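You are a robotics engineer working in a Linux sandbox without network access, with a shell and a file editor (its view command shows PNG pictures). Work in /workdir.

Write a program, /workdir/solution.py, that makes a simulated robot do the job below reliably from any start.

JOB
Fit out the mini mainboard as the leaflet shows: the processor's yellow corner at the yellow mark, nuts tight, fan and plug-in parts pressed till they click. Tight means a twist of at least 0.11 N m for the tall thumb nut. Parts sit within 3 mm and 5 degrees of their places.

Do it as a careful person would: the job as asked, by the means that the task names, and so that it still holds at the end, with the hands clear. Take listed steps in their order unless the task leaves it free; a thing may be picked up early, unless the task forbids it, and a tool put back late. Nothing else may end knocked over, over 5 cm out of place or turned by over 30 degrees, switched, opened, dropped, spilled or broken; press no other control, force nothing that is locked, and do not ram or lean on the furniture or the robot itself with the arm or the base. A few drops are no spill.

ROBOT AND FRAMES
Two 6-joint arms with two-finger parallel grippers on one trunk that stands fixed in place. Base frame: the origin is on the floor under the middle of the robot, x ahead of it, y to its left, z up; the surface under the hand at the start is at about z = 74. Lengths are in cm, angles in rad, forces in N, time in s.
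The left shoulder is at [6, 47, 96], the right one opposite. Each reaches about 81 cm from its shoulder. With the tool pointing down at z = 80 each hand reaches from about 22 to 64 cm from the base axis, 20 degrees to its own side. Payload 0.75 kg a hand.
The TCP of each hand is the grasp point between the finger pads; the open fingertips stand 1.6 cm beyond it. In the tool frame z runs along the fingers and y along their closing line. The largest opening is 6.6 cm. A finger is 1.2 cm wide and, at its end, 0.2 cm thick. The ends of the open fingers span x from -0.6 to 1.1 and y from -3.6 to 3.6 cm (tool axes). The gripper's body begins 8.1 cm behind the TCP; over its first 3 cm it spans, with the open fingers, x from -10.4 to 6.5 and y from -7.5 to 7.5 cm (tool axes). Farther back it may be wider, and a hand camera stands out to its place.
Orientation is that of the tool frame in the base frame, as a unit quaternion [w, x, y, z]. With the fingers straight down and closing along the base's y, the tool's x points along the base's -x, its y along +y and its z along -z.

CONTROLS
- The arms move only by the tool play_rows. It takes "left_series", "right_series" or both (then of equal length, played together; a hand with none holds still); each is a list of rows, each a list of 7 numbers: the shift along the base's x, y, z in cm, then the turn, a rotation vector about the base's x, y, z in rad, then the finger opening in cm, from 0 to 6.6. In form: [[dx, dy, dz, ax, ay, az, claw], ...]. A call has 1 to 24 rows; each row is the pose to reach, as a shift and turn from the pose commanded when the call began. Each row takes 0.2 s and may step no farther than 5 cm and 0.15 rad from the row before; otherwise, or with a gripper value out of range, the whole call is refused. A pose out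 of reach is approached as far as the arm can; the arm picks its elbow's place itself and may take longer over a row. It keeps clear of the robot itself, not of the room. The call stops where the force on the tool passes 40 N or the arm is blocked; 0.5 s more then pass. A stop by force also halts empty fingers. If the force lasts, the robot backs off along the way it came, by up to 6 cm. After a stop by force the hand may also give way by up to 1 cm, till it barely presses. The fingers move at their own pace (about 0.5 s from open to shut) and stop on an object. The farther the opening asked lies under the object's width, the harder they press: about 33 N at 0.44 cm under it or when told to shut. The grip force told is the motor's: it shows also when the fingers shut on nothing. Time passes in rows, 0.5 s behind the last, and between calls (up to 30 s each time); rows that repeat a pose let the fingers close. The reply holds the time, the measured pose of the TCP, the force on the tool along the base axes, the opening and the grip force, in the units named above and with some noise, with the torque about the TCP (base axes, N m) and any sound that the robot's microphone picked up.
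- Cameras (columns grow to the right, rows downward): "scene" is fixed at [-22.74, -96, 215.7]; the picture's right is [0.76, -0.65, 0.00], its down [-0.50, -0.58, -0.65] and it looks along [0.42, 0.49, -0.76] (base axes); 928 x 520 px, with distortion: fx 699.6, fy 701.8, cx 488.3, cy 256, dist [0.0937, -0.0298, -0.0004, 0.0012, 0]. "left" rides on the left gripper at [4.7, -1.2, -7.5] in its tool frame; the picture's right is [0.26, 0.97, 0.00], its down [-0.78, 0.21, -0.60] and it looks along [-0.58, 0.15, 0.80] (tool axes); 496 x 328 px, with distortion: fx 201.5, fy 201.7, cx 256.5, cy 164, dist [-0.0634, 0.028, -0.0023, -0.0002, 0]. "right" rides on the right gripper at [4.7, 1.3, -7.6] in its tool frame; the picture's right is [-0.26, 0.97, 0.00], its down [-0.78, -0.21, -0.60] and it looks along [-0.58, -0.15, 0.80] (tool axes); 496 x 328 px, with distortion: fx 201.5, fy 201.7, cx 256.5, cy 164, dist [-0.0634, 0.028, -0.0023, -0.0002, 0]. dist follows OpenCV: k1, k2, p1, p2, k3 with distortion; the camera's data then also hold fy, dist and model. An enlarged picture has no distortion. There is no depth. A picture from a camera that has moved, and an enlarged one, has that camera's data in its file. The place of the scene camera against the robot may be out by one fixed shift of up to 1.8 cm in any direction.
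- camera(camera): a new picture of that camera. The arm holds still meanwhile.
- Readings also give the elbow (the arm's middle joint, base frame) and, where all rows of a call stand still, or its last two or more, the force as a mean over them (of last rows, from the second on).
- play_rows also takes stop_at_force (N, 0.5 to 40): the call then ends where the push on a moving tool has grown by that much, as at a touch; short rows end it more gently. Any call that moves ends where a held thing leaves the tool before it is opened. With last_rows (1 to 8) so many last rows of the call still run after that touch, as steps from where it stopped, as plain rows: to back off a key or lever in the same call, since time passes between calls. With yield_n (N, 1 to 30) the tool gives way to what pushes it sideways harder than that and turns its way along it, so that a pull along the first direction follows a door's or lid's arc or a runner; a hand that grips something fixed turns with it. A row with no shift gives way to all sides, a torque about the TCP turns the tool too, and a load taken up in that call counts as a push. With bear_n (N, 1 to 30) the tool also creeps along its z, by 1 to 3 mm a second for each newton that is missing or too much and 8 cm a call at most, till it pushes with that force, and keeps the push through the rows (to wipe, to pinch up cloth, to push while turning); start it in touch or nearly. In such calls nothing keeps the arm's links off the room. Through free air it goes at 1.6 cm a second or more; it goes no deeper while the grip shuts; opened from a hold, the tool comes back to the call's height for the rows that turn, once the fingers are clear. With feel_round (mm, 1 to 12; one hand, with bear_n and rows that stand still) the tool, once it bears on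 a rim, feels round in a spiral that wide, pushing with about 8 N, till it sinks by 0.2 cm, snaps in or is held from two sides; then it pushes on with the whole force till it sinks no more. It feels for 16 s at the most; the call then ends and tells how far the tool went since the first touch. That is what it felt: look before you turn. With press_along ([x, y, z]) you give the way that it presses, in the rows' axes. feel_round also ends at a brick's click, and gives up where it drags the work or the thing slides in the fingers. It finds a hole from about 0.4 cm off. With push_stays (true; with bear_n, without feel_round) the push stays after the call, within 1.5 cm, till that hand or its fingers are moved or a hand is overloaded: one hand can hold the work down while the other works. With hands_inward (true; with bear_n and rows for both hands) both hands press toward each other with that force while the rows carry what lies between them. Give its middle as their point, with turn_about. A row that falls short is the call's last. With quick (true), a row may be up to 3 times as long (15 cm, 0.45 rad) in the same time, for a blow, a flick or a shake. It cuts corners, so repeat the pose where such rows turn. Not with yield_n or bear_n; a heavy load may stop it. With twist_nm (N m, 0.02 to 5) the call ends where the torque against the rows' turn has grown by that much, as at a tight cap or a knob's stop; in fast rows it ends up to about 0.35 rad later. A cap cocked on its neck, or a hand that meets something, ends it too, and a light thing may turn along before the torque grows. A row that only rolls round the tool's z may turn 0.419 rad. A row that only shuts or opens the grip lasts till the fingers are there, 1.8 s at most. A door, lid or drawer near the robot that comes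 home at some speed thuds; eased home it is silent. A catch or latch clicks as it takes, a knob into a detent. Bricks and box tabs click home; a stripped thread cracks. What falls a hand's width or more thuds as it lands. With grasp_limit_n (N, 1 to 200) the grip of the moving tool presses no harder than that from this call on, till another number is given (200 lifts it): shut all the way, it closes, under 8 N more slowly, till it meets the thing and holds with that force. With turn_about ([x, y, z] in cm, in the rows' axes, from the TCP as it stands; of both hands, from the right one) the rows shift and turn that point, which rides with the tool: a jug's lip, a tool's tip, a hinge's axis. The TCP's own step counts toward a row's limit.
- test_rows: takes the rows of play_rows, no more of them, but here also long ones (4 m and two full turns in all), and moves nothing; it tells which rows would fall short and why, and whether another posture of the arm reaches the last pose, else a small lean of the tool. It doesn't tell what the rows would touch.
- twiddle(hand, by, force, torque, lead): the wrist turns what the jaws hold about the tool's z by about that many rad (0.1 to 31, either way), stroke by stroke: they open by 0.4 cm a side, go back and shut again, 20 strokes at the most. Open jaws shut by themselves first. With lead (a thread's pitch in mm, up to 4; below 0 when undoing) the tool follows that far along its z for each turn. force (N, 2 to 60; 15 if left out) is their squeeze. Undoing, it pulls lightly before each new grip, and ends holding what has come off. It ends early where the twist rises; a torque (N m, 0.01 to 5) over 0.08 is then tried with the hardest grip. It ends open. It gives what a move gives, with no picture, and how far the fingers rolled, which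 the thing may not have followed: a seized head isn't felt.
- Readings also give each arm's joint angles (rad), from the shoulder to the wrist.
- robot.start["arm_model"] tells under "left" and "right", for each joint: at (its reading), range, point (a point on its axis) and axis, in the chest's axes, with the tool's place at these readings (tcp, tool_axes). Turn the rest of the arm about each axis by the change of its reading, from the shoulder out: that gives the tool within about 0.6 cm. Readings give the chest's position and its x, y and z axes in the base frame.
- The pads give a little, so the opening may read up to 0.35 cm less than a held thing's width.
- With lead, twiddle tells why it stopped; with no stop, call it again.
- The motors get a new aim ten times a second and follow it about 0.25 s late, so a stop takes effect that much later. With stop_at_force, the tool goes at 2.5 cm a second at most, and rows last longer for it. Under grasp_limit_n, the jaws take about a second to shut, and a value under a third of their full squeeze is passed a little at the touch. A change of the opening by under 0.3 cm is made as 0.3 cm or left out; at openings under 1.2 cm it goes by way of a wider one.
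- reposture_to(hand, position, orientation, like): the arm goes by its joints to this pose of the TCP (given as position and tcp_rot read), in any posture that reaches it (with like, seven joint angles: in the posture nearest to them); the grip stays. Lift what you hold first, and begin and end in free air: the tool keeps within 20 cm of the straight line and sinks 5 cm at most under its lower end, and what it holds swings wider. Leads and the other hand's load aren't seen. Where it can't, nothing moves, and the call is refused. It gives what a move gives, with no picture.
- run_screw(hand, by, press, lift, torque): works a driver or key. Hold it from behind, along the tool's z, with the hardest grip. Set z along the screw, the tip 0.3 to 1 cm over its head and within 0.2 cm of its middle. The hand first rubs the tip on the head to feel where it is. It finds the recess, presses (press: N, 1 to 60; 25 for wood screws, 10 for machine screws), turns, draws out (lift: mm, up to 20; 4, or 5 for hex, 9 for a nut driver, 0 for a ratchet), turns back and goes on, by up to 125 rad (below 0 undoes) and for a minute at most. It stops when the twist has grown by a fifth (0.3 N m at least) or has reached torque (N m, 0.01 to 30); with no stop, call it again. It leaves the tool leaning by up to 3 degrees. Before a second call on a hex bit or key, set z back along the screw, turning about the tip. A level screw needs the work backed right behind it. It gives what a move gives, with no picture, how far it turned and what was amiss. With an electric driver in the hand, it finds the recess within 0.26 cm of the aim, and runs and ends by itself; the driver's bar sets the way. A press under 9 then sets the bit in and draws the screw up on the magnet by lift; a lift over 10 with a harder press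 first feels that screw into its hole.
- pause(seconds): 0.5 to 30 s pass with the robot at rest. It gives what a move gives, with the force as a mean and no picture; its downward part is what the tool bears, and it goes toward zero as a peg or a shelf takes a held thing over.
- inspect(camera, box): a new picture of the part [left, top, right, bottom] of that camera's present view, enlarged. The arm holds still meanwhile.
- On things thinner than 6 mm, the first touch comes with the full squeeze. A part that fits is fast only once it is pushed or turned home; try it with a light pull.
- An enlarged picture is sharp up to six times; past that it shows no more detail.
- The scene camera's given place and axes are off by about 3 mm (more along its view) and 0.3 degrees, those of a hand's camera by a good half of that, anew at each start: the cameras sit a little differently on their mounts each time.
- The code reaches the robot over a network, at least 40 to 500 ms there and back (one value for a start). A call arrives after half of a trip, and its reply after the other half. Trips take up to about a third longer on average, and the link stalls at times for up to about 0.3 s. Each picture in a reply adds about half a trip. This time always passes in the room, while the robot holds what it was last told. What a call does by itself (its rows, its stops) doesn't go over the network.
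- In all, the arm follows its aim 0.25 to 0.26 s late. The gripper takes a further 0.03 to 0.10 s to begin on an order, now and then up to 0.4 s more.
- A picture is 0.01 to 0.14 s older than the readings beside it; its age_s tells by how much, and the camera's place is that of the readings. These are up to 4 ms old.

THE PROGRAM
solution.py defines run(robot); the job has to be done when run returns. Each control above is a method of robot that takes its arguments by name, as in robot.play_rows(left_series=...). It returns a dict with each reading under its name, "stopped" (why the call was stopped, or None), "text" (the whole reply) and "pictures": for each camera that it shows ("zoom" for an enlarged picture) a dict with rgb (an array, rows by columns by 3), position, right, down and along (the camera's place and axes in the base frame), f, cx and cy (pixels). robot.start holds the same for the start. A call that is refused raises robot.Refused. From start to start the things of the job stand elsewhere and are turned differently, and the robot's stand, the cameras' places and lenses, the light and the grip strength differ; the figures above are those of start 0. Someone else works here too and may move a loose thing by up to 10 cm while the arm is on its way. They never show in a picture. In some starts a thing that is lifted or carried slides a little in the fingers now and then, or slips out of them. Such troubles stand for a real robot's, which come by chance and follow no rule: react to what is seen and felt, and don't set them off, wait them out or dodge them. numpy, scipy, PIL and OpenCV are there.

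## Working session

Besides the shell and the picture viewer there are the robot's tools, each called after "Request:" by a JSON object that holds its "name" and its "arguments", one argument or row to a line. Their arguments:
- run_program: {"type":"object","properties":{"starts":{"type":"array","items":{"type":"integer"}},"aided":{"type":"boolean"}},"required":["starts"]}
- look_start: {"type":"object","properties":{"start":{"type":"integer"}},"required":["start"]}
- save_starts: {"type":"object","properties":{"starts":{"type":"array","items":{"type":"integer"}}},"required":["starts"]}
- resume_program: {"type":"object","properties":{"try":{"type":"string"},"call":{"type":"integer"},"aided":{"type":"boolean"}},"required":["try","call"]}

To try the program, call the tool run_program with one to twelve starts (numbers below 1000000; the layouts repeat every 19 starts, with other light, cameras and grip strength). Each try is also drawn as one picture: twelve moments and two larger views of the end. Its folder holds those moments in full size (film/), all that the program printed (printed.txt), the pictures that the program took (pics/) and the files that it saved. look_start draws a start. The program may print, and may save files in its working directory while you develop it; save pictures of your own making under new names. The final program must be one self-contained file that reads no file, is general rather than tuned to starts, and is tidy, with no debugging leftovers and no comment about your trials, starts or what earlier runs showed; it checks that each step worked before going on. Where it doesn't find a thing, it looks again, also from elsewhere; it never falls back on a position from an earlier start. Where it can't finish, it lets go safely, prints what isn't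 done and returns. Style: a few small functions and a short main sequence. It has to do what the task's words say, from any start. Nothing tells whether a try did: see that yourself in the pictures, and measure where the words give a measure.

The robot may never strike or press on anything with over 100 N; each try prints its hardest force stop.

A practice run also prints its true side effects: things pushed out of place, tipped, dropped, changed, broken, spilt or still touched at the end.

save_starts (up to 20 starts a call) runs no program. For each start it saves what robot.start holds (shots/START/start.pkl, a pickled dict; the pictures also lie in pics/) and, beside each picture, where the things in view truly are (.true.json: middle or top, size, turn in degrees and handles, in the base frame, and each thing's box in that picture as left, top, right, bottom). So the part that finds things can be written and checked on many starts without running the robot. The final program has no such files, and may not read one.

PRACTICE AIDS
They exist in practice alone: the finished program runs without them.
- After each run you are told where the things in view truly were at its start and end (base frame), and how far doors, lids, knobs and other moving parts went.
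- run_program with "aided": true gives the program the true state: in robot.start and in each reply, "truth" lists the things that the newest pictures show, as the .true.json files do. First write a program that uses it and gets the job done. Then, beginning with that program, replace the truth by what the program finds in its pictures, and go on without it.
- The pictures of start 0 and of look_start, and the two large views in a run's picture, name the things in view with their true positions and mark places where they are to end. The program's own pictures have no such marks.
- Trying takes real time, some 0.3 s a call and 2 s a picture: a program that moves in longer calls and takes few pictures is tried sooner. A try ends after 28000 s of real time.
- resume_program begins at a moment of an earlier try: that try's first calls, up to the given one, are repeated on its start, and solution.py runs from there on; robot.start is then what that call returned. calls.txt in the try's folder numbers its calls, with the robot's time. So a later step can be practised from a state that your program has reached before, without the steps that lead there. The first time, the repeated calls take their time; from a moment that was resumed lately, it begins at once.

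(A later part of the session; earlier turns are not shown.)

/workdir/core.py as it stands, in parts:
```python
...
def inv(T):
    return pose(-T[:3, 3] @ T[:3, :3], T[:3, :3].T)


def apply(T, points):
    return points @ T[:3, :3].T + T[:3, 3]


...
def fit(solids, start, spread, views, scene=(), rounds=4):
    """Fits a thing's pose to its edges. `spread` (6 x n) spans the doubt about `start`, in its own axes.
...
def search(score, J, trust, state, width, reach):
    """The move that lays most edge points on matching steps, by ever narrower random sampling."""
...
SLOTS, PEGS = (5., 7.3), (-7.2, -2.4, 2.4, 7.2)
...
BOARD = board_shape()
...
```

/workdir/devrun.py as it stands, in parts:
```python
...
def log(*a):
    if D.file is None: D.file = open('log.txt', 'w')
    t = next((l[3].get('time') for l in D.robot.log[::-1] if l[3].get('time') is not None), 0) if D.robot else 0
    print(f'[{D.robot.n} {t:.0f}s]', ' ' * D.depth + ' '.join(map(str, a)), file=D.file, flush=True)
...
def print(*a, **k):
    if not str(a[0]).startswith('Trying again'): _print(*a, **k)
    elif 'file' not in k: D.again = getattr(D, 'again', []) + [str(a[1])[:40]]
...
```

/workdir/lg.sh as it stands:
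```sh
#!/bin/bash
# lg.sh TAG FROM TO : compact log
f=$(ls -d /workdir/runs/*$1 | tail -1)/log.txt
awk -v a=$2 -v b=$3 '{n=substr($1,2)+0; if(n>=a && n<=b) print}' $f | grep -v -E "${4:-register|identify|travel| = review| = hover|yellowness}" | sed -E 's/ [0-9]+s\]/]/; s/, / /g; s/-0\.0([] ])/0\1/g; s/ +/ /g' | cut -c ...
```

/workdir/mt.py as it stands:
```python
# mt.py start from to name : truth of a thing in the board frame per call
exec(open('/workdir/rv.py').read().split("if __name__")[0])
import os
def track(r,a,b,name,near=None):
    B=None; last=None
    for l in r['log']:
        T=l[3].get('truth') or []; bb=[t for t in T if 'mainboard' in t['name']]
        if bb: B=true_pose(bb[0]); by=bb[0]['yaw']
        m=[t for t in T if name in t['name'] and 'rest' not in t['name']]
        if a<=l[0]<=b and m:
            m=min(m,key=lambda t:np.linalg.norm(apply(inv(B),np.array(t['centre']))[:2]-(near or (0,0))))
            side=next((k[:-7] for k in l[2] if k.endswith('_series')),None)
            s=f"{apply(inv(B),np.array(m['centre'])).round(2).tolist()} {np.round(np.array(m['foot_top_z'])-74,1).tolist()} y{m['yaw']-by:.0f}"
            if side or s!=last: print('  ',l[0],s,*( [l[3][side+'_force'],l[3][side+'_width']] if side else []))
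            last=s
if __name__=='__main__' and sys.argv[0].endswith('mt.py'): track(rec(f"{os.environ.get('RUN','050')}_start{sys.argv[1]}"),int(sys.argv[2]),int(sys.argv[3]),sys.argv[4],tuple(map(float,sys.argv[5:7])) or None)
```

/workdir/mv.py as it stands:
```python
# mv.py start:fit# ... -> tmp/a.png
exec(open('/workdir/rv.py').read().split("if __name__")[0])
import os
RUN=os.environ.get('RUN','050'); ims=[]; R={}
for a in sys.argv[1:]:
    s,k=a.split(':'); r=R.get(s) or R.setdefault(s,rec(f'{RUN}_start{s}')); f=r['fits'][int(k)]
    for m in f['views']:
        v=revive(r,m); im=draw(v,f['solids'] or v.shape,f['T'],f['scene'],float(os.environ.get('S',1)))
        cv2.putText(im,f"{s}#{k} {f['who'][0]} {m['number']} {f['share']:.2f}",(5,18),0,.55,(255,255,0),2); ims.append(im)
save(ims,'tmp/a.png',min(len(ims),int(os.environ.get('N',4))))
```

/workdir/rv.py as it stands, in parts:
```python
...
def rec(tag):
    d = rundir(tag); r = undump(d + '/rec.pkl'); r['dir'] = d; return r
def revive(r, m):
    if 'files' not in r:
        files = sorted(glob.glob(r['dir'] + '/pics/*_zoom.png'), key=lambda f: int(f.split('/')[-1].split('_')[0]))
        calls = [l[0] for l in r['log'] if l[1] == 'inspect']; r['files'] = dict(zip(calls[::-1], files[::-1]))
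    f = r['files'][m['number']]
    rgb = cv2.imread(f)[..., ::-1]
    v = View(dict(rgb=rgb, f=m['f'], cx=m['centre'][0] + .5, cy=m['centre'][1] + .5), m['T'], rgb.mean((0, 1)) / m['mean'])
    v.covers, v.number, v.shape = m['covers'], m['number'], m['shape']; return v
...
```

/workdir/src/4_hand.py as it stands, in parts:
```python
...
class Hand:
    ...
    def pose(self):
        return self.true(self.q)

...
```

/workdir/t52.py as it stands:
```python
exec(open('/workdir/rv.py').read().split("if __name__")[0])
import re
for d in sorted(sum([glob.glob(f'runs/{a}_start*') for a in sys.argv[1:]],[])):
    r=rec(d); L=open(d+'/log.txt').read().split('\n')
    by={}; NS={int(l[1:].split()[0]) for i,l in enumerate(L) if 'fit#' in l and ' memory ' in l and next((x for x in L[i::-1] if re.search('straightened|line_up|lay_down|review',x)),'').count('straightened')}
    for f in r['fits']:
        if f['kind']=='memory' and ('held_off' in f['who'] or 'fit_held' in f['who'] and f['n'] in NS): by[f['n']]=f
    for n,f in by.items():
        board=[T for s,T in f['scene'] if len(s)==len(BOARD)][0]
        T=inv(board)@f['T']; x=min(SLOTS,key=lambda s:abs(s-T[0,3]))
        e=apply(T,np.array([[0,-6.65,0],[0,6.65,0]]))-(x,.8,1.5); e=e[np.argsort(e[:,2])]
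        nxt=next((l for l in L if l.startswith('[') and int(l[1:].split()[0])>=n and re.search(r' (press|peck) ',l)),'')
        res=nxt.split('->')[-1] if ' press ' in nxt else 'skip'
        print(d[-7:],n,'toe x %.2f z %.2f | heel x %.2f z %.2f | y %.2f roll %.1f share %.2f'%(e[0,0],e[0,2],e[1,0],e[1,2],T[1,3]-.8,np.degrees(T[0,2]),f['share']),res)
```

```bash
cd /workdir; F='register|identify|travel| = review| = hover|yellowness|settle|fit#|line_up|fingertips|tuck|straightened'; python3 t52.py 059 | cut -c1-100 | head -50; ./lg.sh 059_start20 0 9999 "$F" | awk '/ plug /{p++} p>=3' | grep -E 'peck|rub' | sed -E 's/<[^>]*>//g' | head -16; echo; ./lg.sh 059_start39 150 999 "$F" | cut -c1-140 | head -50
```

```text
start20 154 toe x -0.02 z 0.12 | heel x 0.04 z 1.06 | y -0.04 roll -1.1 share 0.55  True
start20 229 toe x -0.05 z 0.29 | heel x 0.06 z 0.90 | y -0.05 roll 0.3 share 0.66  False
start20 304 toe x -0.01 z 0.46 | heel x 0.15 z 0.71 | y -0.01 roll -0.0 share 0.75 skip
start20 309 toe x -0.03 z 0.49 | heel x 0.13 z 0.73 | y -0.03 roll -0.4 share 0.66 skip
start20 314 toe x -0.04 z 0.50 | heel x 0.12 z 0.74 | y -0.03 roll -0.5 share 0.65 skip
start20 347 toe x 0.35 z -0.11 | heel x 0.25 z 0.38 | y 0.15 roll 0.4 share 0.83 skip
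start21 174 toe x 0.02 z 0.14 | heel x 0.22 z 0.80 | y -0.04 roll 1.2 share 0.66  True
start39 153 toe x 0.03 z 0.13 | heel x 0.10 z 0.87 | y -0.04 roll -0.8 share 0.75  True
start59 148 toe x 0.48 z 0.39 | heel x 0.20 z 0.45 | y -0.07 roll 1.2 share 0.59 skip
start59 165 toe x 0.12 z 0.29 | heel x 0.40 z 0.50 | y -0.07 roll 1.1 share 0.54 skip
start59 170 toe x 0.10 z 0.30 | heel x 0.29 z 0.35 | y -0.04 roll 0.3 share 0.55 skip
start59 175 toe x 0.22 z 0.24 | heel x 0.09 z 0.32 | y -0.06 roll -0.0 share 0.50 skip
start59 191 toe x 0.10 z 0.14 | heel x 0.19 z 0.84 | y -0.01 roll 0.1 share 0.60  True
start59 239 toe x 0.42 z -0.18 | heel x 0.72 z -0.03 | y -0.30 roll 1.0 share 0.67 skip
start59 254 toe x 0.43 z -0.22 | heel x 0.73 z -0.08 | y -0.28 roll 0.7 share 0.66 skip
start59 276 toe x 0.07 z 0.33 | heel x 0.42 z 0.65 | y -0.07 roll 1.5 share 0.63  False
start59 281 toe x 0.07 z 0.34 | heel x 0.26 z 0.43 | y -0.04 roll 0.8 share 0.59  False
start59 286 toe x 0.21 z 0.35 | heel x 0.04 z 0.37 | y -0.06 roll 0.8 share 0.62  False
start59 307 toe x 0.07 z 0.33 | heel x 0.40 z 0.63 | y -0.07 roll 1.5 share 0.58 skip
start59 312 toe x 0.05 z 0.34 | heel x 0.26 z 0.45 | y -0.05 roll 0.8 share 0.57 skip
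start59 317 toe x 0.04 z 0.34 | heel x 0.24 z 0.38 | y -0.06 roll 0.6 share 0.57 skip
start59 332 toe x 0.06 z 0.26 | heel x 0.39 z 0.92 | y -0.06 roll 1.2 share 0.59 skip
start59 337 toe x 0.09 z 0.31 | heel x 0.35 z 0.58 | y -0.02 roll 0.7 share 0.54 skip
start59 342 toe x 0.06 z 0.32 | heel x 0.23 z 0.48 | y -0.03 roll 0.5 share 0.58 skip
start59 358 toe x 0.13 z 0.35 | heel x 0.32 z 0.71 | y -0.03 roll 0.9 share 0.61 skip
start59 363 toe x 0.09 z 0.31 | heel x 0.25 z 0.60 | y -0.02 roll 0.3 share 0.52 skip
start59 368 toe x 0.05 z 0.27 | heel x 0.15 z 0.53 | y -0.03 roll 0.3 share 0.59 skip
start59 384 toe x 0.28 z 0.42 | heel x 0.46 z 0.49 | y -0.04 roll 0.9 share 0.55 skip
start59 398 toe x 0.47 z -0.24 | heel x 0.75 z 0.13 | y -0.27 roll 1.4 share 0.66 skip
start59 429 toe x 0.10 z 0.36 | heel x 0.45 z 0.71 | y -0.06 roll 2.3 share 0.61 skip
start59 434 toe x 0.10 z 0.34 | heel x 0.29 z 0.52 | y -0.02 roll 0.4 share 0.60 skip
start59 439 toe x 0.09 z 0.37 | heel x 0.21 z 0.47 | y -0.03 roll 0.0 share 0.72 skip
start59 456 toe x 0.06 z 0.15 | heel x 0.03 z 0.91 | y -0.03 roll 0.1 share 0.49  True
[221] peck left  0.070  -> [0.069 -0.028 0.13]
[222] rub [-4.5 -0.004 0.008] moved [0.1 -0.13 0.06]
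[244] peck left  0.083  -> [0.176 -0.018 0.224]
[245] rub [-4.5 -0.014 -0.002] moved [0.09 -0.15 0.04]
[263] peck left  0.107  -> [0.095 -0.049 0.274]
[264] rub [-4.5 -0.012 0.001] moved [0.37 -0.24 0.03]
[278] peck left  0.021  -> [0.12 -0.038 0.27]
[279] rub [-4.5 -0.012 0.001] moved [0.14 -0.15 0.01]
[286] peck left  0.119  -> [0.139 -0.161 0.371]
[287] rub [-4.5 -0.011 -0.001] moved [0.11 0.05 -0.02]
[296] peck left  0.108  -> [0.052 -0.107 0.353]
[297] rub [-4.5 -0.012 0.001] moved [0.27 0.1 -0.09]
[330] peck left  0.097  -> [-0.09 -0.011 0.229]
[331] rub [4.5 0.019 0.022] moved [0.2 -0.27 0.07]
[339] peck left  0.047  -> [0.315 -0.209 0.428]
[340] rub [-4.5 -0.02 -0.018] moved [0.1 0.22 -0.12]

[154] push [0 0 -12.0] moved [0.07 0.01 -0.15] [5.09 0.81 1.87] slant 3.3 read [-2.7 3.3 14.2] 
[155] push [0 0 -17.0] moved [-0.01 0.02 -0.04] [5.08 0.82 1.83] slant 3.2 read [2.8 -1.6 16.3] 
[156] ** heard: snap
[156] push [0 0 -21.0] moved [-0.04 0.16 -0.42] [5.02 1.0 1.41] slant 3.5 read [1.1 0.0 18.6] HEARD
[156] press left (12 17 21 25) <48.06 7.97 79.65 y-90 t12> -> True
[157] push [0 0 -4.0] moved [0.0 -0.01 -0.02] [5.02 0.99 1.39] slant 3.5 read [-2.7 1.0 2.5] HEARD
[158] grip left 1.49 -> 1.48 0.1
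[159] let_go left 4 -> memory
[159] inspect left memory 0
[163] misplacement () <48.10 7.57 75.53 y0 t0> <48.11 7.57 75.49 y0 t1> -> (0.032 0.046)
[163] = inspect -0.040
[163] = plug -0.040
[163] ====== fit_part memory cpu 52 07:52:50
[163] fetch memory
[163] hover memory
[166] grip left 3.68 -> 3.68 0.1
[166] review left memory
[169] grip left 2.38 -> 2.38 0.1
[172] straddle left <34.98 -10.44 78.31 y169 t31> 1.176
[177] grip left 0 -> 0.59 32.9
[178] = fetch left
[178] put left False -> (True <50.55 7.63 75.50 y0 t0>)
[178] plug left memory <7.30 0.80 1.50 y0 t0>
[181] ** stopped in row 1 (left hand): the held thing left the tool; the commanded pose is now the measured one
[181] withdraw 
[182] push [0.0 0.0 0.0] moved [-0.01 0.06 -0.05] [7.49 1.16 7.96] slant 0.8 read [1.5 -1.2 -1.6] HEARD
[183] grip left 0.9 -> 1.0 0.0
[184] push [0.0 0.0 0.0] moved [0.04 0.02 0.01] read [-0.9 -0.9 -0.9] 
[185] grip right 2.07 -> 2.07 0.1
[188] survey 
[189] grip left 1.2 -> 1.3 0.1
[216] grip right 1.2 -> 1.17 0.1
[242] stock memory<52.35 5.69 74.44 y-172 t88> peg rack<51.68 -15.00 74.01 y-0 t0> memory rack<35.64 -8.00 73.97 y80 t0> stand<43.54 21.82 7
[242] fetch memory
[242] hover memory
[242] !! hover Setback no way was found to take the memory
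[242] withdraw 
[243] push [0.0 0.0 0.0] moved [0 0.06 0.02] read [-0.4 1.3 -0.3] HEARD
[244] grip left 2.2 -> 2.2 0.0
[245] push [0.0 0.0 0.0] moved [0.01 0 -0.08] read [-0.5 -1.3 0.3] 
[246] grip right 2.07 -> 2.07 0.0
[248] GAVE UP memory
[248] finish 
[248] ====== g cpu 70 07:54:22
[248] finish 
[248] END cpu 70
```

```bash
cd /workdir; F='register|identify|travel| = review| = hover|yellowness|line_up|fingertips|tuck|straightened|board'; ./lg.sh 059_start21 112 205 "$F" | cut -c1-140 | head -60
```

```text
[112] fit#28 furnish leaflet [61 66 71 76 81 88 93 98 103 108] share 0.77 moved [0.91 1.28 0.0] [0.0 0.0 -0.4]
[112] fit#29 furnish leaflet [61 62 63 64 66 67 68 69 71 72 73 74 76 77 78 79 81 82 83 84 88 89 90 91 93 94 95 96 98 99 100 101 103 104 105 
[112] stock memory<47.89 -10.95 74.55 y90 t0> memory<47.90 -6.70 74.52 y90 t1> peg rack<61.36 -14.36 74.02 y0 t0> memory rack<47.83 -8.79 73
[112] fetch memory
[112] hover memory
[115] grip right 3.68 -> 3.72 0.1
[115] review right memory
[116] fit#31 fit_loose memory [116] share 0.66 moved [-0.13 0.03 -0.02] [0.3 0.1 0.2]
[116] fit#32 fit_loose memory [116] share 0.62 moved [0.0 -0.03 -0.01] [0.0 0 0.1]
[116] fit#33 fit_loose memory rack [116] share 0.71 moved [-0.21 0.01 0.02] [0.1 0.0 -0.1]
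[116] fit#34 fit_loose memory rack [116] share 0.68 moved [-0.05 0 -0.01] [0.2 0 -0.1]
[116] fit#35 fit_about memory [116] share 0.90 moved [-0.12 0.06 0.03] [-0.2 0 -0.1]
[117] fit#36 fit_loose memory [116 117] share 0.94 moved [-0.01 0 0.01] [-0.1 0 0.0]
[117] fit#37 fit_loose memory [116 117] share 0.88 moved [-0.01 0 0.0] [0 0 0.0]
[118] grip right 2.38 -> 2.42 0.1
[120] settle right <46.68 -10.90 79.97 y-0 t42> 0.200 -> [-0.04 0.098 -0.001]
[121] fit#38 fit_loose memory [117 121] share 0.90 moved [0.02 0.01 0.02] [-0.7 0.2 0]
[121] fit#39 fit_loose memory [117 121] share 0.88 moved [-0.01 0.01 0] [-0.1 0.0 0.1]
[121] fit#40 fetch memory [121] share 0.90 moved [0.0 0.0 0.0] [0.0 0.0 0]
[121] straddle right <46.69 -10.89 77.83 y-0 t42> 1.042
[123] settle right <46.69 -10.89 77.83 y-0 t42> 0.090 -> [-0.05 0.039 -0.081]
[124] grip right 0 -> 0.59 33.3
[125] = fetch right
[125] put right False -> (False <47.76 -10.89 74.60 y90 t0>)
[125] lay_down right <47.76 -10.89 74.60 y90 t0>
[127] fit#41 fit_about memory [127] share 0.82 moved [0.11 0 -0.05] [-0.6 0.0 -0.1]
[128] settle right <46.54 -10.89 78.78 y-0 t41> 0.150 -> [0.077 0.05 0.044]
[130] push [0 0 -2.0] moved [0.06 0.07 0.02] [-4.57 -16.78 1.36] slant -0.9 read [-0.1 0.3 0.7] 
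[131] grip right 1.49 -> 1.49 0.0
[132] let_go right -> memory
[132] fetch memory
[132] hover memory
[134] grip right 3.68 -> 3.69 0.1
[134] review right memory
[135] fit#43 fit_loose memory rack [135] share 0.87 moved [0.12 0.3 0.02] [0.1 0.1 0.4]
[135] fit#44 fit_loose memory rack [135] share 0.87 moved [0.0 0.01 0] [0.1 0.1 0]
[135] fit#45 fit_loose memory [135] share 0.38 moved [0.0 -0.41 0.09] [0.0 -0.7 0.0]
[135] fit#46 fit_loose memory [135] share 0.32 moved [0.0 -0.19 0.0] [0 0 -0.1]
[135] fit#47 fit_about memory [135] share 0.75 moved [0.13 0.33 0.04] [-0.1 0.3 0.2]
[136] fit#48 fit_loose memory [135 136] share 0.73 moved [-0.01 -0.01 0.01] [-0.2 0.3 0]
[136] fit#49 fit_loose memory [135 136] share 0.75 moved [0 0.02 0.0] [0 0.0 0.0]
[137] grip right 1.98 -> 1.98 0.0
[139] settle right <45.80 -6.38 79.97 y0 t42> 0.200 -> [0.051 0.114 0.178]
[140] fit#50 fit_loose memory [136 140] share 0.84 moved [0.01 0.01 -0.07] [-0.4 0.3 0]
[140] fit#51 fit_loose memory [136 140] share 0.82 moved [0 0.0 -0.02] [0 0.0 0.0]
[140] fit#52 fetch memory [140] share 0.91 moved [0.0 0.0 0] [0.0 0.0 0]
[140] straddle right <45.81 -6.37 77.81 y0 t42> 1.043
[146] settle right <45.81 -6.37 77.81 y0 t42> 0.090 -> [0.075 0.035 -0.066]
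[147] grip right 0 -> 0.59 33.1
[148] = fetch right
[148] put right False -> (True <53.19 1.19 75.50 y87 t0>)
[148] plug right memory <5.00 0.80 1.50 y180 t0>
[157] fit#58 fit_about memory [155 156] share 0.81 moved [0.14 -0.04 0.04] [-0.1 0.8 -0.2]
[158] settle right <51.18 1.17 79.77 y-4 t45> 0.150 -> [-0.051 0.068 -0.072]
[166] peck right <53.55 1.17 75.83 y87 t3> 0.070 <0.00 6.65 0.00 y0 t0> -> [-0.02 -0.074 0.194]
[167] rub [0.269 4.492 -0.01] moved [0.18 0.01 -0.09]
[169] push [-3.993 0.239 -5.987] moved [0.06 -0.1 -0.18] [0.68 -5.21 2.12] slant -2.4 read [-1.6 -5.2 6.5] 
[170] push [0 0 -7.0] moved [0.01 -0.01 -0.05] [0.68 -5.22 2.06] slant -2.1 read [-2.5 -4.0 6.1] 
[174] fit#62 fit_about memory [172 173] share 0.66 moved [-0.02 0.01 0.0] [-0.5 -0.2 0.1]
[175] push [0 0 -12.0] moved [0.14 -0.01 -0.1] [0.59 -5.2 1.88] slant -2.6 read [-3.8 -5.5 18.5] 
```

```bash
cd /workdir; cat tr.py; python3 tr.py 059_start20 memory 50 8 215 350 | head -30; python3 - <<'E'
exec(open('/workdir/rv.py').read().split("if __name__")[0])
r=rec('059_start20'); w=r['world']; print(w.fixed[2][1][:3,3], w.table[:3,3])
for l in r['log']:
    if l[0]==227: print([t for t in l[3]['truth'] if 'memory' in str(t) or 'mainboard' in str(t)])
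E
```

```text
# tr.py RUN_start name x y [from to]: truth history (base frame) of the thing that starts nearest to x y
import sys
A=sys.argv[1:]; sys.argv=['x']
exec(open('/workdir/mt.py').read().split("if __name__=='__main__' and")[0])
r=rec(A[0]); p=np.array([float(A[2]),float(A[3])]); last=None; a,b=(int(A[4]),int(A[5])) if len(A)>4 else (0,1e9); n=0
for l in r['log']:
    m=[t for t in l[3].get('truth') or [] if A[1] in t['name'] and 'rest' not in t['name']]
    if not m: continue
    m=min(m,key=lambda t:np.linalg.norm(np.array(t['centre'][:2])-p))
    if np.linalg.norm(np.array(m['centre'][:2])-p)>float(os.environ.get('JUMP',60)): continue
    p=np.array(m['centre'][:2]); s=np.r_[m['centre'],m['tilt']/15]
    if a<=l[0]<=b and (last is None or np.abs(s-last).max()>float(os.environ.get('D',.25))):
        side=next((k[:-7] for k in l[2] if k.endswith('_series')),None)
        print(l[0],m['centre'],m['foot_top_z'],'y',m['yaw'],'t',m['tilt'],*([side[0],l[3][side+'_position'],l[3][side+'_width']] if side else [])); last=s; n+=1
        if n>int(os.environ.get('N',25)): break
215 [47.7, 8.1, 77.2] [75.5, 78.8] y -179.0 t 0 l [49.41, 8.8, 79.66] 0.57
[56.01  3.52 74.  ] [25.25  6.5  74.  ]
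[{'name': 'green mainboard', 'centre': [42.7, 7.3, 76.0], 'size': [18.6, 18.6, 4.0], 'yaw': 1.0, 'tilt': 0, 'foot_top_z': [74.0, 78.0]}, {'name': 'red memory module', 'centre': [47.7, 8.1, 77.2], 'size': [0.7, 13.3, 3.3], 'yaw': -179.0, 'tilt': 0, 'foot_top_z': [75.5, 78.8]}, {'name': 'red memory module', 'centre': [50.1, 8.1, 77.7], 'size': [0.7, 13.3, 3.3], 'yaw': -180.0, 'tilt': 2, 'foot_top_z': [75.8, 79.6]}]
```

```bash
cd /workdir; cat > t55.py <<'E'
exec(open('/workdir/rv.py').read().split("if __name__")[0])
# truth of the held memory against the estimate, at the looks of straightened
import re
for tag in sys.argv[1:]:
    r=rec(tag); L=open(r['dir']+'/log.txt').read().split('\n'); by={}
    NS={int(l[1:].split()[0]) for i,l in enumerate(L) if 'fit#' in l and ' memory ' in l and next((x for x in L[i::-1] if re.search('straightened|line_up|lay_down|review',x)),'').count('straightened')}
    for f in r['fits']:
        if f['kind']=='memory' and f['n'] in NS: by[f['n']]=f
    for n,f in by.items():
        board=[T for s,T in f['scene'] if len(s)==len(BOARD)][0]; T=inv(board)@f['T']; x=min(SLOTS,key=lambda s:abs(s-T[0,3]))
        tr=[t for l in r['log'] if n-3<=l[0]<=n for t in l[3].get('truth') or []]
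        b=[t for t in tr if 'mainboard' in t['name']][-1]; B=pose((*b['centre'][:2],74),Z*np.radians(b['yaw']))
        ms=[(apply(inv(B),np.array(t['centre'])),t) for t in tr if 'memory module' in t['name']]; m,t=min(ms,key=lambda m:abs(m[0][0]-x))
        c=apply(T,Z*1.65)
        print(tag[-7:],n,'est x %.2f y %.2f z %.2f yaw %.1f | true x %.2f y %.2f z %.2f foot %.1f yaw %.0f tilt %d'%(c[0]-x,c[1]-.8,c[2]-3.15,(np.degrees(np.arctan2(T[1,0],T[0,0]))+90)%180-90,m[0]-x,m[1]-.8,m[2]-3.15,t['foot_top_z'][0]-75.5,(t['yaw']-b['yaw']+90)%180-90,t['tilt']))
E
python3 t55.py 058_start20 059_start20 059_start59 | head -40
```

```text
start20 154 est x -0.02 y -0.15 z 0.62 yaw -0.7 | true x 0.01 y -0.09 z 0.55 foot 0.2 yaw -1 tilt 3
start20 164 est x 0.01 y 0.03 z -0.03 yaw 0.2 | true x 0.01 y 0.01 z 0.05 foot 0.0 yaw 0 tilt 0
start20 212 est x 0.06 y -0.08 z 0.62 yaw 0.1 | true x 0.11 y -0.13 z 0.55 foot 0.4 yaw -1 tilt 2
start20 238 est x 0.19 y -0.07 z 0.72 yaw 0.1 | true x 0.31 y -0.13 z 0.65 foot 0.5 yaw -2 tilt 1
start20 243 est x 0.11 y -0.04 z 0.64 yaw -0.8 | true x 0.21 y -0.03 z 0.55 foot 0.5 yaw -2 tilt 0
start20 248 est x 0.09 y -0.02 z 0.64 yaw -0.4 | true x 0.21 y -0.03 z 0.55 foot 0.5 yaw -2 tilt 0
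start20 348 est x 0.09 y -0.01 z 0.61 yaw -0.3 | true x 0.21 y -0.03 z 0.55 foot 0.5 yaw -3 tilt 0
start20 353 est x 0.02 y 0.01 z 0.62 yaw 0.1 | true x 0.11 y -0.03 z 0.55 foot 0.5 yaw -2 tilt 0
start20 426 est x 0.15 y -0.03 z 0.67 yaw -0.1 | true x 0.31 y -0.03 z 0.55 foot 0.5 yaw -3 tilt 0
start20 431 est x 0.11 y -0.03 z 0.68 yaw -0.1 | true x 0.31 y -0.03 z 0.55 foot 0.5 yaw -2 tilt 0
start20 436 est x 0.09 y -0.03 z 0.68 yaw -0.1 | true x 0.32 y 0.07 z 0.55 foot 0.5 yaw -2 tilt 0
start20 154 est x -0.02 y -0.15 z 0.58 yaw -0.3 | true x 0.01 y -0.09 z 0.55 foot 0.1 yaw -1 tilt 4
start20 164 est x 0.03 y 0.03 z -0.03 yaw 0.2 | true x 0.01 y 0.01 z 0.05 foot 0.0 yaw 0 tilt 1
start20 229 est x 0.01 y -0.13 z 0.59 yaw -0.4 | true x 0.11 y -0.13 z 0.55 foot 0.3 yaw -1 tilt 2
start20 304 est x 0.07 y -0.04 z 0.59 yaw -0.7 | true x 0.11 y -0.13 z 0.55 foot 0.5 yaw -2 tilt 0
start20 309 est x 0.04 y -0.05 z 0.61 yaw -0.7 | true x 0.11 y -0.03 z 0.55 foot 0.5 yaw -2 tilt 0
start20 314 est x 0.02 y -0.06 z 0.62 yaw -0.7 | true x 0.11 y -0.03 z 0.55 foot 0.5 yaw -2 tilt 0
start20 347 est x 0.31 y 0.09 z 0.13 yaw 0.4 | true x 0.42 y 0.07 z 0.05 foot -0.1 yaw 0 tilt 2
start59 148 est x 0.37 y -0.07 z 0.42 yaw -1.2 | true x 0.37 y -0.02 z 0.55 foot 0.5 yaw -1 tilt 3
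start59 165 est x 0.29 y -0.09 z 0.39 yaw -1.2 | true x 0.27 y -0.12 z 0.55 foot 0.3 yaw -1 tilt 3
start59 170 est x 0.20 y -0.04 z 0.33 yaw -0.8 | true x 0.17 y -0.03 z 0.45 foot 0.3 yaw -1 tilt 2
start59 175 est x 0.15 y -0.05 z 0.28 yaw -0.6 | true x 0.17 y -0.03 z 0.45 foot 0.3 yaw 0 tilt 2
start59 191 est x 0.15 y 0.08 z 0.49 yaw 0.4 | true x 0.06 y 0.07 z 0.55 foot 0.2 yaw 0 tilt 4
start59 201 est x 0.09 y -0.02 z -0.01 yaw 0.1 | true x 0.07 y -0.03 z 0.05 foot 0.0 yaw 0 tilt 2
start59 239 est x 0.60 y -0.32 z -0.11 yaw -1.3 | true x 0.59 y -0.39 z -0.05 foot -0.2 yaw -1 tilt 2
start59 254 est x 0.60 y -0.30 z -0.15 yaw -1.3 | true x 0.59 y -0.39 z -0.15 foot -0.1 yaw -1 tilt 1
start59 276 est x 0.29 y -0.11 z 0.49 yaw -1.5 | true x 0.27 y -0.10 z 0.55 foot 0.3 yaw -1 tilt 3
start59 281 est x 0.19 y -0.05 z 0.39 yaw -0.8 | true x 0.17 y -0.01 z 0.45 foot 0.4 yaw -1 tilt 2
start59 286 est x 0.15 y -0.06 z 0.36 yaw -0.7 | true x 0.17 y -0.01 z 0.45 foot 0.4 yaw -1 tilt 1
start59 307 est x 0.28 y -0.11 z 0.48 yaw -1.4 | true x 0.27 y -0.00 z 0.55 foot 0.4 yaw -1 tilt 3
start59 312 est x 0.18 y -0.06 z 0.40 yaw -0.9 | true x 0.17 y -0.01 z 0.45 foot 0.4 yaw 0 tilt 2
start59 317 est x 0.16 y -0.06 z 0.36 yaw -0.8 | true x 0.17 y -0.01 z 0.45 foot 0.4 yaw 0 tilt 1
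start59 332 est x 0.26 y -0.15 z 0.59 yaw -1.4 | true x 0.27 y -0.10 z 0.65 foot 0.3 yaw -1 tilt 4
start59 337 est x 0.24 y -0.05 z 0.44 yaw -1.1 | true x 0.27 y -0.00 z 0.45 foot 0.4 yaw 0 tilt 2
start59 342 est x 0.16 y -0.05 z 0.40 yaw -0.7 | true x 0.17 y -0.01 z 0.45 foot 0.4 yaw 0 tilt 1
start59 358 est x 0.25 y -0.07 z 0.53 yaw -0.8 | true x 0.18 y -0.14 z 0.55 foot 0.4 yaw -1 tilt 3
start59 363 est x 0.18 y -0.06 z 0.46 yaw -0.7 | true x 0.08 y -0.04 z 0.55 foot 0.4 yaw -1 tilt 2
start59 368 est x 0.11 y -0.06 z 0.40 yaw -0.4 | true x 0.18 y -0.04 z 0.45 foot 0.3 yaw 0 tilt 2
start59 384 est x 0.40 y -0.05 z 0.45 yaw -0.8 | true x 0.28 y -0.04 z 0.55 foot 0.5 yaw -1 tilt 2
start59 398 est x 0.65 y -0.32 z -0.06 yaw -1.2 | true x 0.59 y -0.32 z -0.05 foot -0.2 yaw -1 tilt 4
```

```bash
cd /workdir; export RUN=059; ./lg.sh 059_start20 205 230 'xxx' | cut -c1-140 | head -40; ./lg.sh 059_start20 298 305 'xxx' | cut -c1-140
```

```text
[206] travel left <50.46 7.75 85.73 y91 t31> -> None
[207] travel right <34.65 -8.48 94.80 y-129 t34> -> None
[208] fit#86 register board [208] share 0.80 moved [-0.14 0.06 0] [0 -0.3 -0.3]
[209] fit#87 register board [209] share 0.84 moved [-0.11 0.05 -0.03] [0.1 0.1 0.0]
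[209] line_up left <7.30 0.80 1.50 y0 t0> 1.610 True
[211] fit#88 register board [211] share 0.80 moved [-0.01 -0.01 0] [0 0 0]
[214] fit#89 register board [214 212] share 0.81 moved [0.03 0.04 0.06] [0.0 0.3 -0.1]
[214] fit#90 register board [211 213] share 0.79 moved [0.01 0.01 -0.01] [0 -0.1 0]
[214] fit#91 fit_about memory [212 213] share 0.74 moved [-0.01 0.06 0.15] [0.3 -0.7 1.2]
[214] fingertips left -> [0.006 -0.313 1.966]
[219] settle left <50.15 8.11 80.41 y89 t28> 0.150 -> [0.029 0.041 0.136]
[221] peck left <50.25 8.01 75.88 y0 t3> 0.070 <-0.00 -6.65 -0.00 y0 t0> -> [0.069 -0.028 0.13]
[222] rub [-4.5 -0.004 0.008] moved [0.1 -0.13 0.06]
[224] push [0.003 -4.0 -6.003] moved [0.01 0 -0.02] [7.49 0.92 2.04] slant 3.4 read [0.3 1.1 6.1] HEARD
[225] push [0 0 -7.0] moved [-0.01 0.0 -0.01] [7.49 0.92 2.03] slant 3.3 read [-1.4 -0.1 6.1] HEARD
[225] tuck left <50.25 7.57 75.51 y0 t0> 0.070 -> True
[225] straightened left <7.30 0.80 1.50 y0 t0>
[226] fit#92 register board [226] share 0.80 moved [0.04 0.02 0.0] [0.0 0.0 0.1]
[229] fit#93 register board [229 227] share 0.85 moved [0.05 0.1 0.09] [0.2 -0.2 0]
[229] fit#94 register board [226 228] share 0.80 moved [0.0 0.0 -0.01] [0 0 0]
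[229] fit#95 fit_about memory [227 228] share 0.66 moved [0 -0.04 0.15] [-0.4 0.5 -0.3]
[229] = straightened <50.37 7.74 79.63 y90 t28>
[230] push [0 0 -12.0] moved [0.03 -0.01 -0.06] [7.37 0.76 2.05] slant 3.0 read [1.0 -3.5 11.0] 
[299] push [0.011 -4.0 -6.018] moved [-0.12 -0.06 -0.02] [7.46 0.88 2.06] slant 3.4 read [-2.9 3.1 4.9] 
[300] push [0 0 -7.0] moved [-0.01 0.01 0.01] [7.45 0.89 2.07] slant 3.4 read [-2.2 2.0 4.6] 
[300] tuck left <50.31 7.65 75.59 y0 t0> 0.108 -> True
[300] straightened left <7.30 0.80 1.50 y0 t0>
[301] fit#116 register board [301] share 0.78 moved [0.03 0.01 0.0] [0.0 0 -0.1]
[304] fit#117 register board [304 302] share 0.90 moved [0.0 0.01 0.04] [0.0 -0.2 0.1]
[304] fit#118 register board [301 303] share 0.79 moved [0 -0.01 0.01] [0 0 0]
[304] fit#119 fit_about memory [302 303] share 0.75 moved [0.01 -0.03 0.08] [-2.1 -0.1 -0.7]
[305] push [0 0 -8.0] moved [0.04 0.0 -0.01] [7.44 0.8 2.1] slant 1.3 read [4.3 -3.0 6.1] 
```

```bash
cd /workdir; export RUN=059; S=1.5 N=2 python3 mv.py 20:91 20:119; cat > t56.py <<'E'
exec(open('/workdir/rv.py').read().split("if __name__")[0])
r=rec(sys.argv[1])
for k in map(int,sys.argv[2:]):
    f=r['fits'][k]; vs=[revive(r,m) for m in f['views']]; board=[T for s,T in f['scene'] if len(s)==len(BOARD)][0]
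    def show(n,T,s):
        T=inv(board)@T; print(k,n,'x %.2f y %.2f z %.2f'%tuple(apply(T,Z*1.65)),'slant %.1f roll %.1f yaw %.1f'%tuple(np.degrees([T[2,1],T[0,2],(np.arctan2(T[1,0],T[0,0])+np.pi/2)%np.pi-np.pi/2])),'share %.2f'%s)
    show('start',f['start'],0); show('both',f['T'],f['share'])
    for n,v in zip(('own','side'),vs): show(n,*fit(f['solids'],f['start'],f['spread'],[v],f['scene'],5))
    show('loose',*fit(f['solids'],f['T'],f['spread']*3,vs,f['scene'],5))
E
python3 t56.py 059_start20 91 119
```

```text
91 start x 7.27 y 0.97 z 4.63 slant 0.1 roll -0.3 yaw 0.2 share 0.00
91 both x 7.26 y 1.03 z 4.79 slant 0.3 roll -1.0 yaw 1.4 share 0.74
91 own x 7.26 y 0.96 z 4.60 slant -0.6 roll -0.2 yaw 0.6 share 0.52
91 side x 7.29 y 0.99 z 4.77 slant -0.4 roll -1.0 yaw 0.5 share 0.85
91 loose x 7.27 y 1.05 z 4.79 slant 0.9 roll -0.9 yaw 1.8 share 0.75
119 start x 7.36 y 0.79 z 3.66 slant 3.2 roll 0.1 yaw -0.0 share 0.00
119 both x 7.37 y 0.76 z 3.74 slant 1.1 roll -0.0 yaw -0.7 share 0.75
119 own x 7.36 y 0.78 z 3.64 slant 2.2 roll 0.3 yaw 0.1 share 0.51
119 side x 7.37 y 0.78 z 3.73 slant 1.4 roll 0.1 yaw -0.2 share 0.79
119 loose x 7.33 y 0.69 z 3.79 slant 0.5 roll -0.3 yaw -1.4 share 0.68
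```

View /workdir/tmp/a.png

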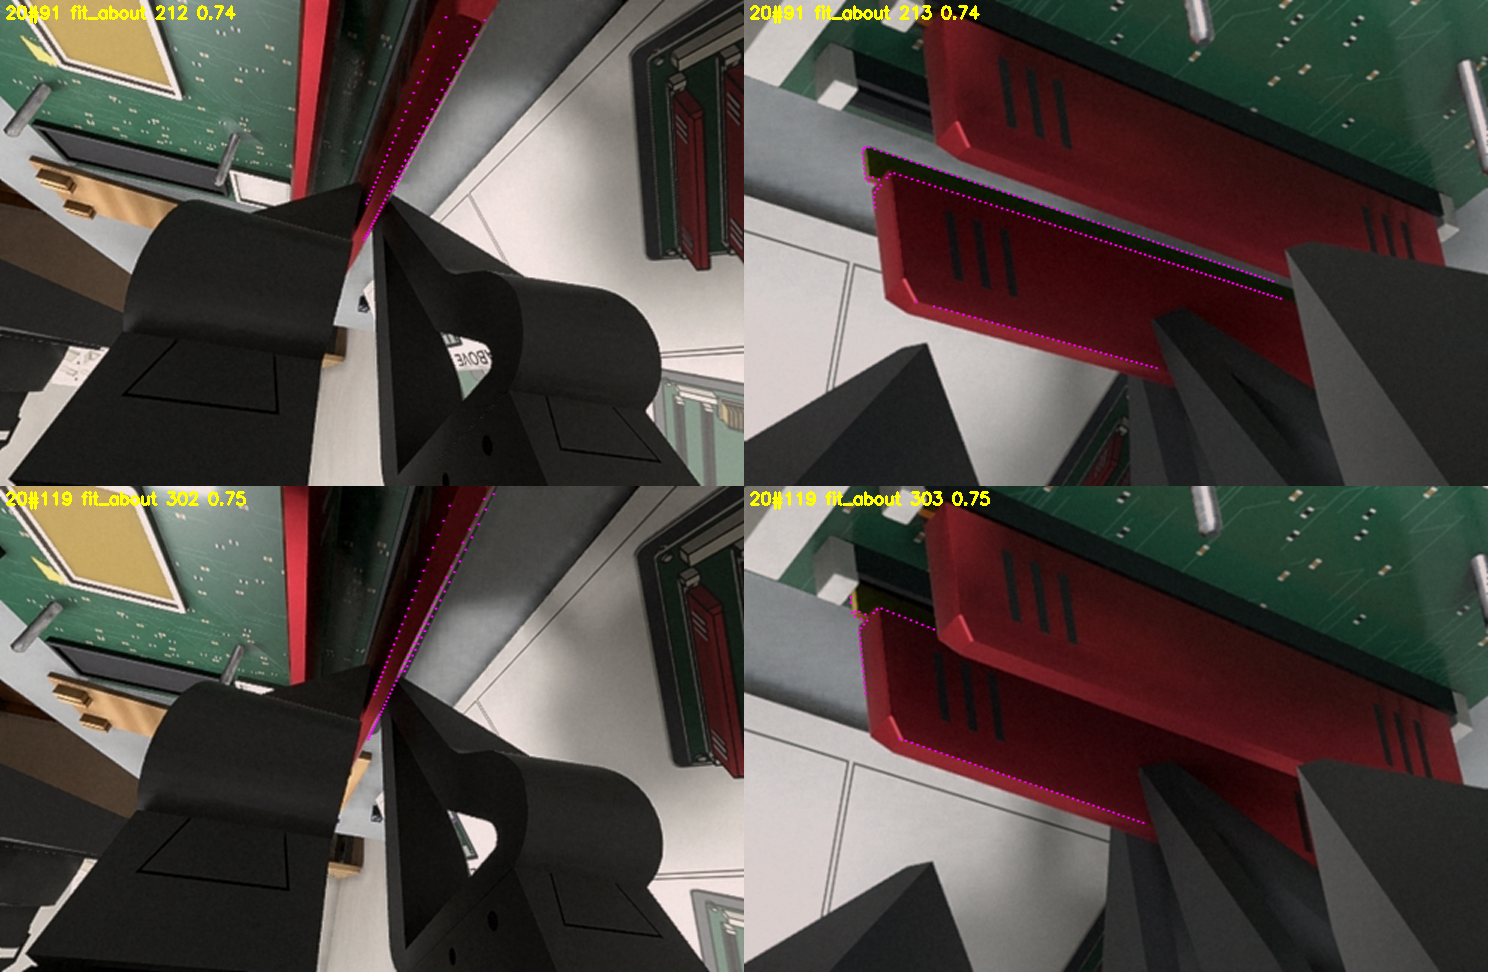

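```bash
cd /workdir; cat > t57.py <<'E'
exec(open('/workdir/rv.py').read().split("if __name__")[0])
import re
rows=[]
for d in sorted(sum([glob.glob(f'runs/{a}_start*') for a in sys.argv[1:]],[])):
    r=rec(d); L=open(r['dir']+'/log.txt').read().split('\n'); by={}
    def ctx(i): return next((x for x in L[i::-1] if re.search('straightened|line_up|lay_down|review| tuck|stands',x)),'')
    NS={int(l[1:].split()[0]):ctx(i) for i,l in enumerate(L) if 'fit#' in l and ' memory ' in l and 'line_up' in ctx(i)}
    for f in r['fits']:
        if f['kind']=='memory' and f['n'] in NS and (f['n'] not in by or f['share']>by[f['n']]['share']+.05): by[f['n']]=f
    for n,f in by.items():
        board=[T for s,T in f['scene'] if len(s)==len(BOARD)][0]; T=inv(board)@f['T']; x=min(SLOTS,key=lambda s:abs(s-T[0,3]))
        H=inv(board)@f['views'][0]['covers'][0][1]
        tr=[t for l in r['log'] if n-3<=l[0]<=n for t in l[3].get('truth') or []]
        try:
            b=[t for t in tr if 'mainboard' in t['name']][-1]; B=pose((*b['centre'][:2],74),Z*np.radians(b['yaw']))
            ms=[(apply(inv(B),np.array(t['centre'])),t) for t in tr if 'memory module' in t['name']]; m,t=min(ms,key=lambda m:abs(m[0][0]-x))
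        except Exception: continue
        w=lambda a:(np.degrees(a)+90)%180-90
        ye,yp,yt=w(np.arctan2(T[1,0],T[0,0])),w(np.arctan2(H[1,1],H[0,1])),(t['yaw']-b['yaw']+90)%180-90
        c=apply(T,Z*1.65); inH=apply(inv(H),c)
        rows.append((d[-11:],n,'True' in NS[n],ye-yt,yp-yt,np.degrees(T[2,0]*np.sign(T[0,0])),np.degrees(H[2,1]*np.sign(H[0,1])),c[0]-m[0],inH[1],c[2]-m[2],abs(np.degrees(T[2,1]))-t['tilt']))
for first in (True,False):
    A=np.array([x[3:] for x in rows if x[2]==first]); print('first' if first else 'later',len(A),'cols: yaw fit, yaw par, roll fit, roll par, dx, y in hand, dz, slant')
    print(' mean',A.mean(0).round(2)); print(' sd',A.std(0).round(2)); print(' max',np.abs(A).max(0).round(2))
for x in rows:
    if x[2]: print(x[0],x[1],np.round(x[3:],2))
E
python3 t57.py 057 058 059 | head -75
```

```text
first 59 cols: yaw fit, yaw par, roll fit, roll par, dx, y in hand, dz, slant
 mean [ 0.15 -0.17  0.19 -0.22  0.01  0.02 -0.05 -0.36]
 sd [0.66 0.42 0.49 0.42 0.05 0.02 0.05 0.59]
 max [2.46 1.07 1.57 1.57 0.13 0.06 0.29 1.82]
later 82 cols: yaw fit, yaw par, roll fit, roll par, dx, y in hand, dz, slant
 mean [ 0.92 -0.15  0.1  -0.65 -0.02  0.01  0.04 -0.88]
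 sd [1.18 0.46 0.35 0.46 0.05 0.03 0.08 0.68]
 max [3.02 1.23 1.07 1.97 0.14 0.07 0.2  2.82]
057_start20 338 [-0.18  0.13 -0.3   0.12  0.05 -0.   -0.1  -0.73]
057_start20 390 [ 0.49 -0.7   0.89 -0.23 -0.06 -0.02 -0.04 -0.56]
057_start20 508 [ 1.62 -0.43 -0.32 -0.9  -0.04  0.02 -0.06 -1.34]
057_start20 625 [ 1.97 -0.01  0.26 -0.23 -0.05  0.01 -0.04 -1.38]
057_start21 202 [-0.19 -0.09  0.59 -0.56  0.08  0.03 -0.04 -0.53]
057_start21 247 [ 0.31 -0.07  0.31 -0.22  0.01  0.02 -0.06 -0.17]
057_start22 199 [-0.12 -0.11  0.22  0.44  0.07  0.01 -0.29  0.29]
057_start22 252 [ 0.43  0.02  0.21 -0.09 -0.08  0.02  0.    0.05]
057_start24 203 [-0.64 -0.26 -0.54 -0.2  -0.03  0.03  0.02  0.5 ]
057_start24 247 [-0.16 -0.37  0.31 -0.25 -0.    0.03 -0.    0.37]
057_start26 188 [ 0.45  0.25 -0.07 -0.03  0.02  0.02 -0.02  0.29]
057_start26 264 [-0.65 -0.24 -0.35 -0.53  0.04  0.   -0.    0.2 ]
057_start26 288 [-1.11 -0.48 -0.48 -0.64  0.04  0.02  0.03  0.16]
057_start26 312 [-0.32 -1.07 -0.4  -0.74 -0.03  0.03  0.05 -0.48]
057_start28 201 [ 0.51  0.1   0.29  0.34  0.02  0.01 -0.07  0.09]
057_start28 254 [ 0.24 -0.19  0.25 -0.11  0.01  0.04 -0.02 -0.74]
057_start31 193 [ 0.58  0.1  -0.93 -0.05  0.    0.03 -0.08 -0.85]
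057_start31 299 [ 0.74  0.26  0.74 -0.18 -0.05  0.01 -0.13  0.05]
057_start31 304 [ 1.24  0.65  0.   -0.82 -0.1   0.03 -0.   -0.79]
057_start34 197 [-0.79 -0.97  0.45  0.42 -0.01  0.   -0.06  0.42]
057_start34 247 [ 0.2  -0.25  0.41  0.17  0.04  0.02 -0.12 -0.57]
057_start36 199 [-0.28 -0.64 -0.29 -0.    0.01  0.03 -0.01  0.13]
057_start36 245 [-0.64 -0.55  0.36  0.25  0.04  0.03 -0.04  0.49]
057_start40 220 [-0.16 -0.11  0.03 -0.59  0.04  0.02 -0.07 -0.97]
057_start40 273 [ 0.32 -0.15  0.21 -0.33  0.04  0.02 -0.07 -0.95]
057_start59 197 [-0.49 -0.34  1.06  0.08 -0.04  0.04  0.01  0.37]
057_start59 337 [-0.43 -0.32  0.52 -0.21  0.05  0.03 -0.07 -0.8 ]
057_start59 361 [-0.7  -0.84  0.69 -0.43  0.03  0.03 -0.1  -0.56]
057_start59 427 [ 0.51 -0.26  0.39 -0.83  0.13  0.06 -0.09 -1.44]
057_start59 450 [ 0.31 -0.26 -0.28 -1.16  0.03  0.02 -0.08 -1.82]
057_start59 473 [ 0.25 -0.34  0.08 -0.96  0.11  0.04 -0.12 -0.32]
057_start78 187 [ 0.66  0.08  0.21  0.   -0.01  0.01 -0.05  0.06]
057_start78 349 [ 0.33 -0.18  0.52 -0.07 -0.02  0.03 -0.1  -0.71]
058_start20 133 [ 0.97  0.38 -0.45 -0.46 -0.07 -0.04  0.01  0.11]
058_start20 197 [ 0.59 -0.53  0.73  0.03 -0.07 -0.02  0.04 -0.56]
058_start20 335 [ 2.46  0.01 -0.72 -0.81 -0.04 -0.02  0.06 -1.47]
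058_start21 134 [-0.3  -0.15  0.48 -0.04  0.07  0.02 -0.05  0.2 ]
058_start21 235 [ 0.35 -0.08  0.32 -0.33  0.02  0.02 -0.11 -0.86]
058_start26 133 [-0.59 -0.92 -0.97 -0.01 -0.03  0.02 -0.09 -0.52]
058_start26 178 [-0.14 -0.74  0.37  0.62 -0.03  0.01 -0.04  0.03]
058_start28 133 [-0.91 -0.65 -0.03  0.14 -0.02  0.03 -0.03  0.55]
058_start28 199 [ 0.17 -0.15  0.51 -0.28  0.03  0.04 -0.05 -0.92]
058_start34 138 [ 0.14 -0.04  0.16 -0.01  0.05  0.01 -0.08  0.3 ]
058_start34 184 [-0.07 -0.63  0.41  0.21  0.01  0.02 -0.07 -0.58]
058_start36 141 [-0.66 -0.47 -0.8  -0.55  0.02  0.03 -0.09 -0.5 ]
058_start36 187 [ 1.1   0.66  1.57 -0.31  0.05 -0.01 -0.04  0.77]
058_start36 192 [ 0.41  0.77  0.22 -0.51 -0.01  0.    0.04 -0.82]
058_start59 136 [ 0.2   0.32  0.52 -0.48  0.03  0.03 -0.09 -0.71]
058_start59 267 [ 0.08 -0.24  0.38  0.13 -0.    0.01 -0.05  0.46]
058_start78 163 [-0.15  0.01  0.35  0.03 -0.05  0.02 -0.09 -0.67]
058_start78 188 [-0.19 -0.01  0.85  0.61  0.02  0.01 -0.06  0.19]
058_start78 235 [-0.28 -0.71  0.07 -0.42 -0.03  0.02 -0.04 -0.75]
059_start20 133 [ 0.67  0.35 -0.08  0.09 -0.01 -0.03 -0.04 -0.91]
059_start20 214 [ 0.44 -0.64  0.97  0.08 -0.06 -0.03 -0.01 -0.66]
059_start21 157 [-0.33 -0.15  0.6   0.09  0.07  0.03 -0.02  0.13]
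059_start39 141 [-0.03 -0.34  0.13  0.03  0.03 -0.01 -0.03 -0.77]
059_start59 134 [ 0.56  0.78  0.62 -0.49  0.    0.04 -0.07 -0.71]
059_start59 225 [ 0.15 -0.04  0.26 -0.38  0.09  0.01 -0.11 -0.07]
059_start59 414 [ 0.11  0.55 -0.05 -1.57  0.07  0.05 -0.08 -0.5 ]
```

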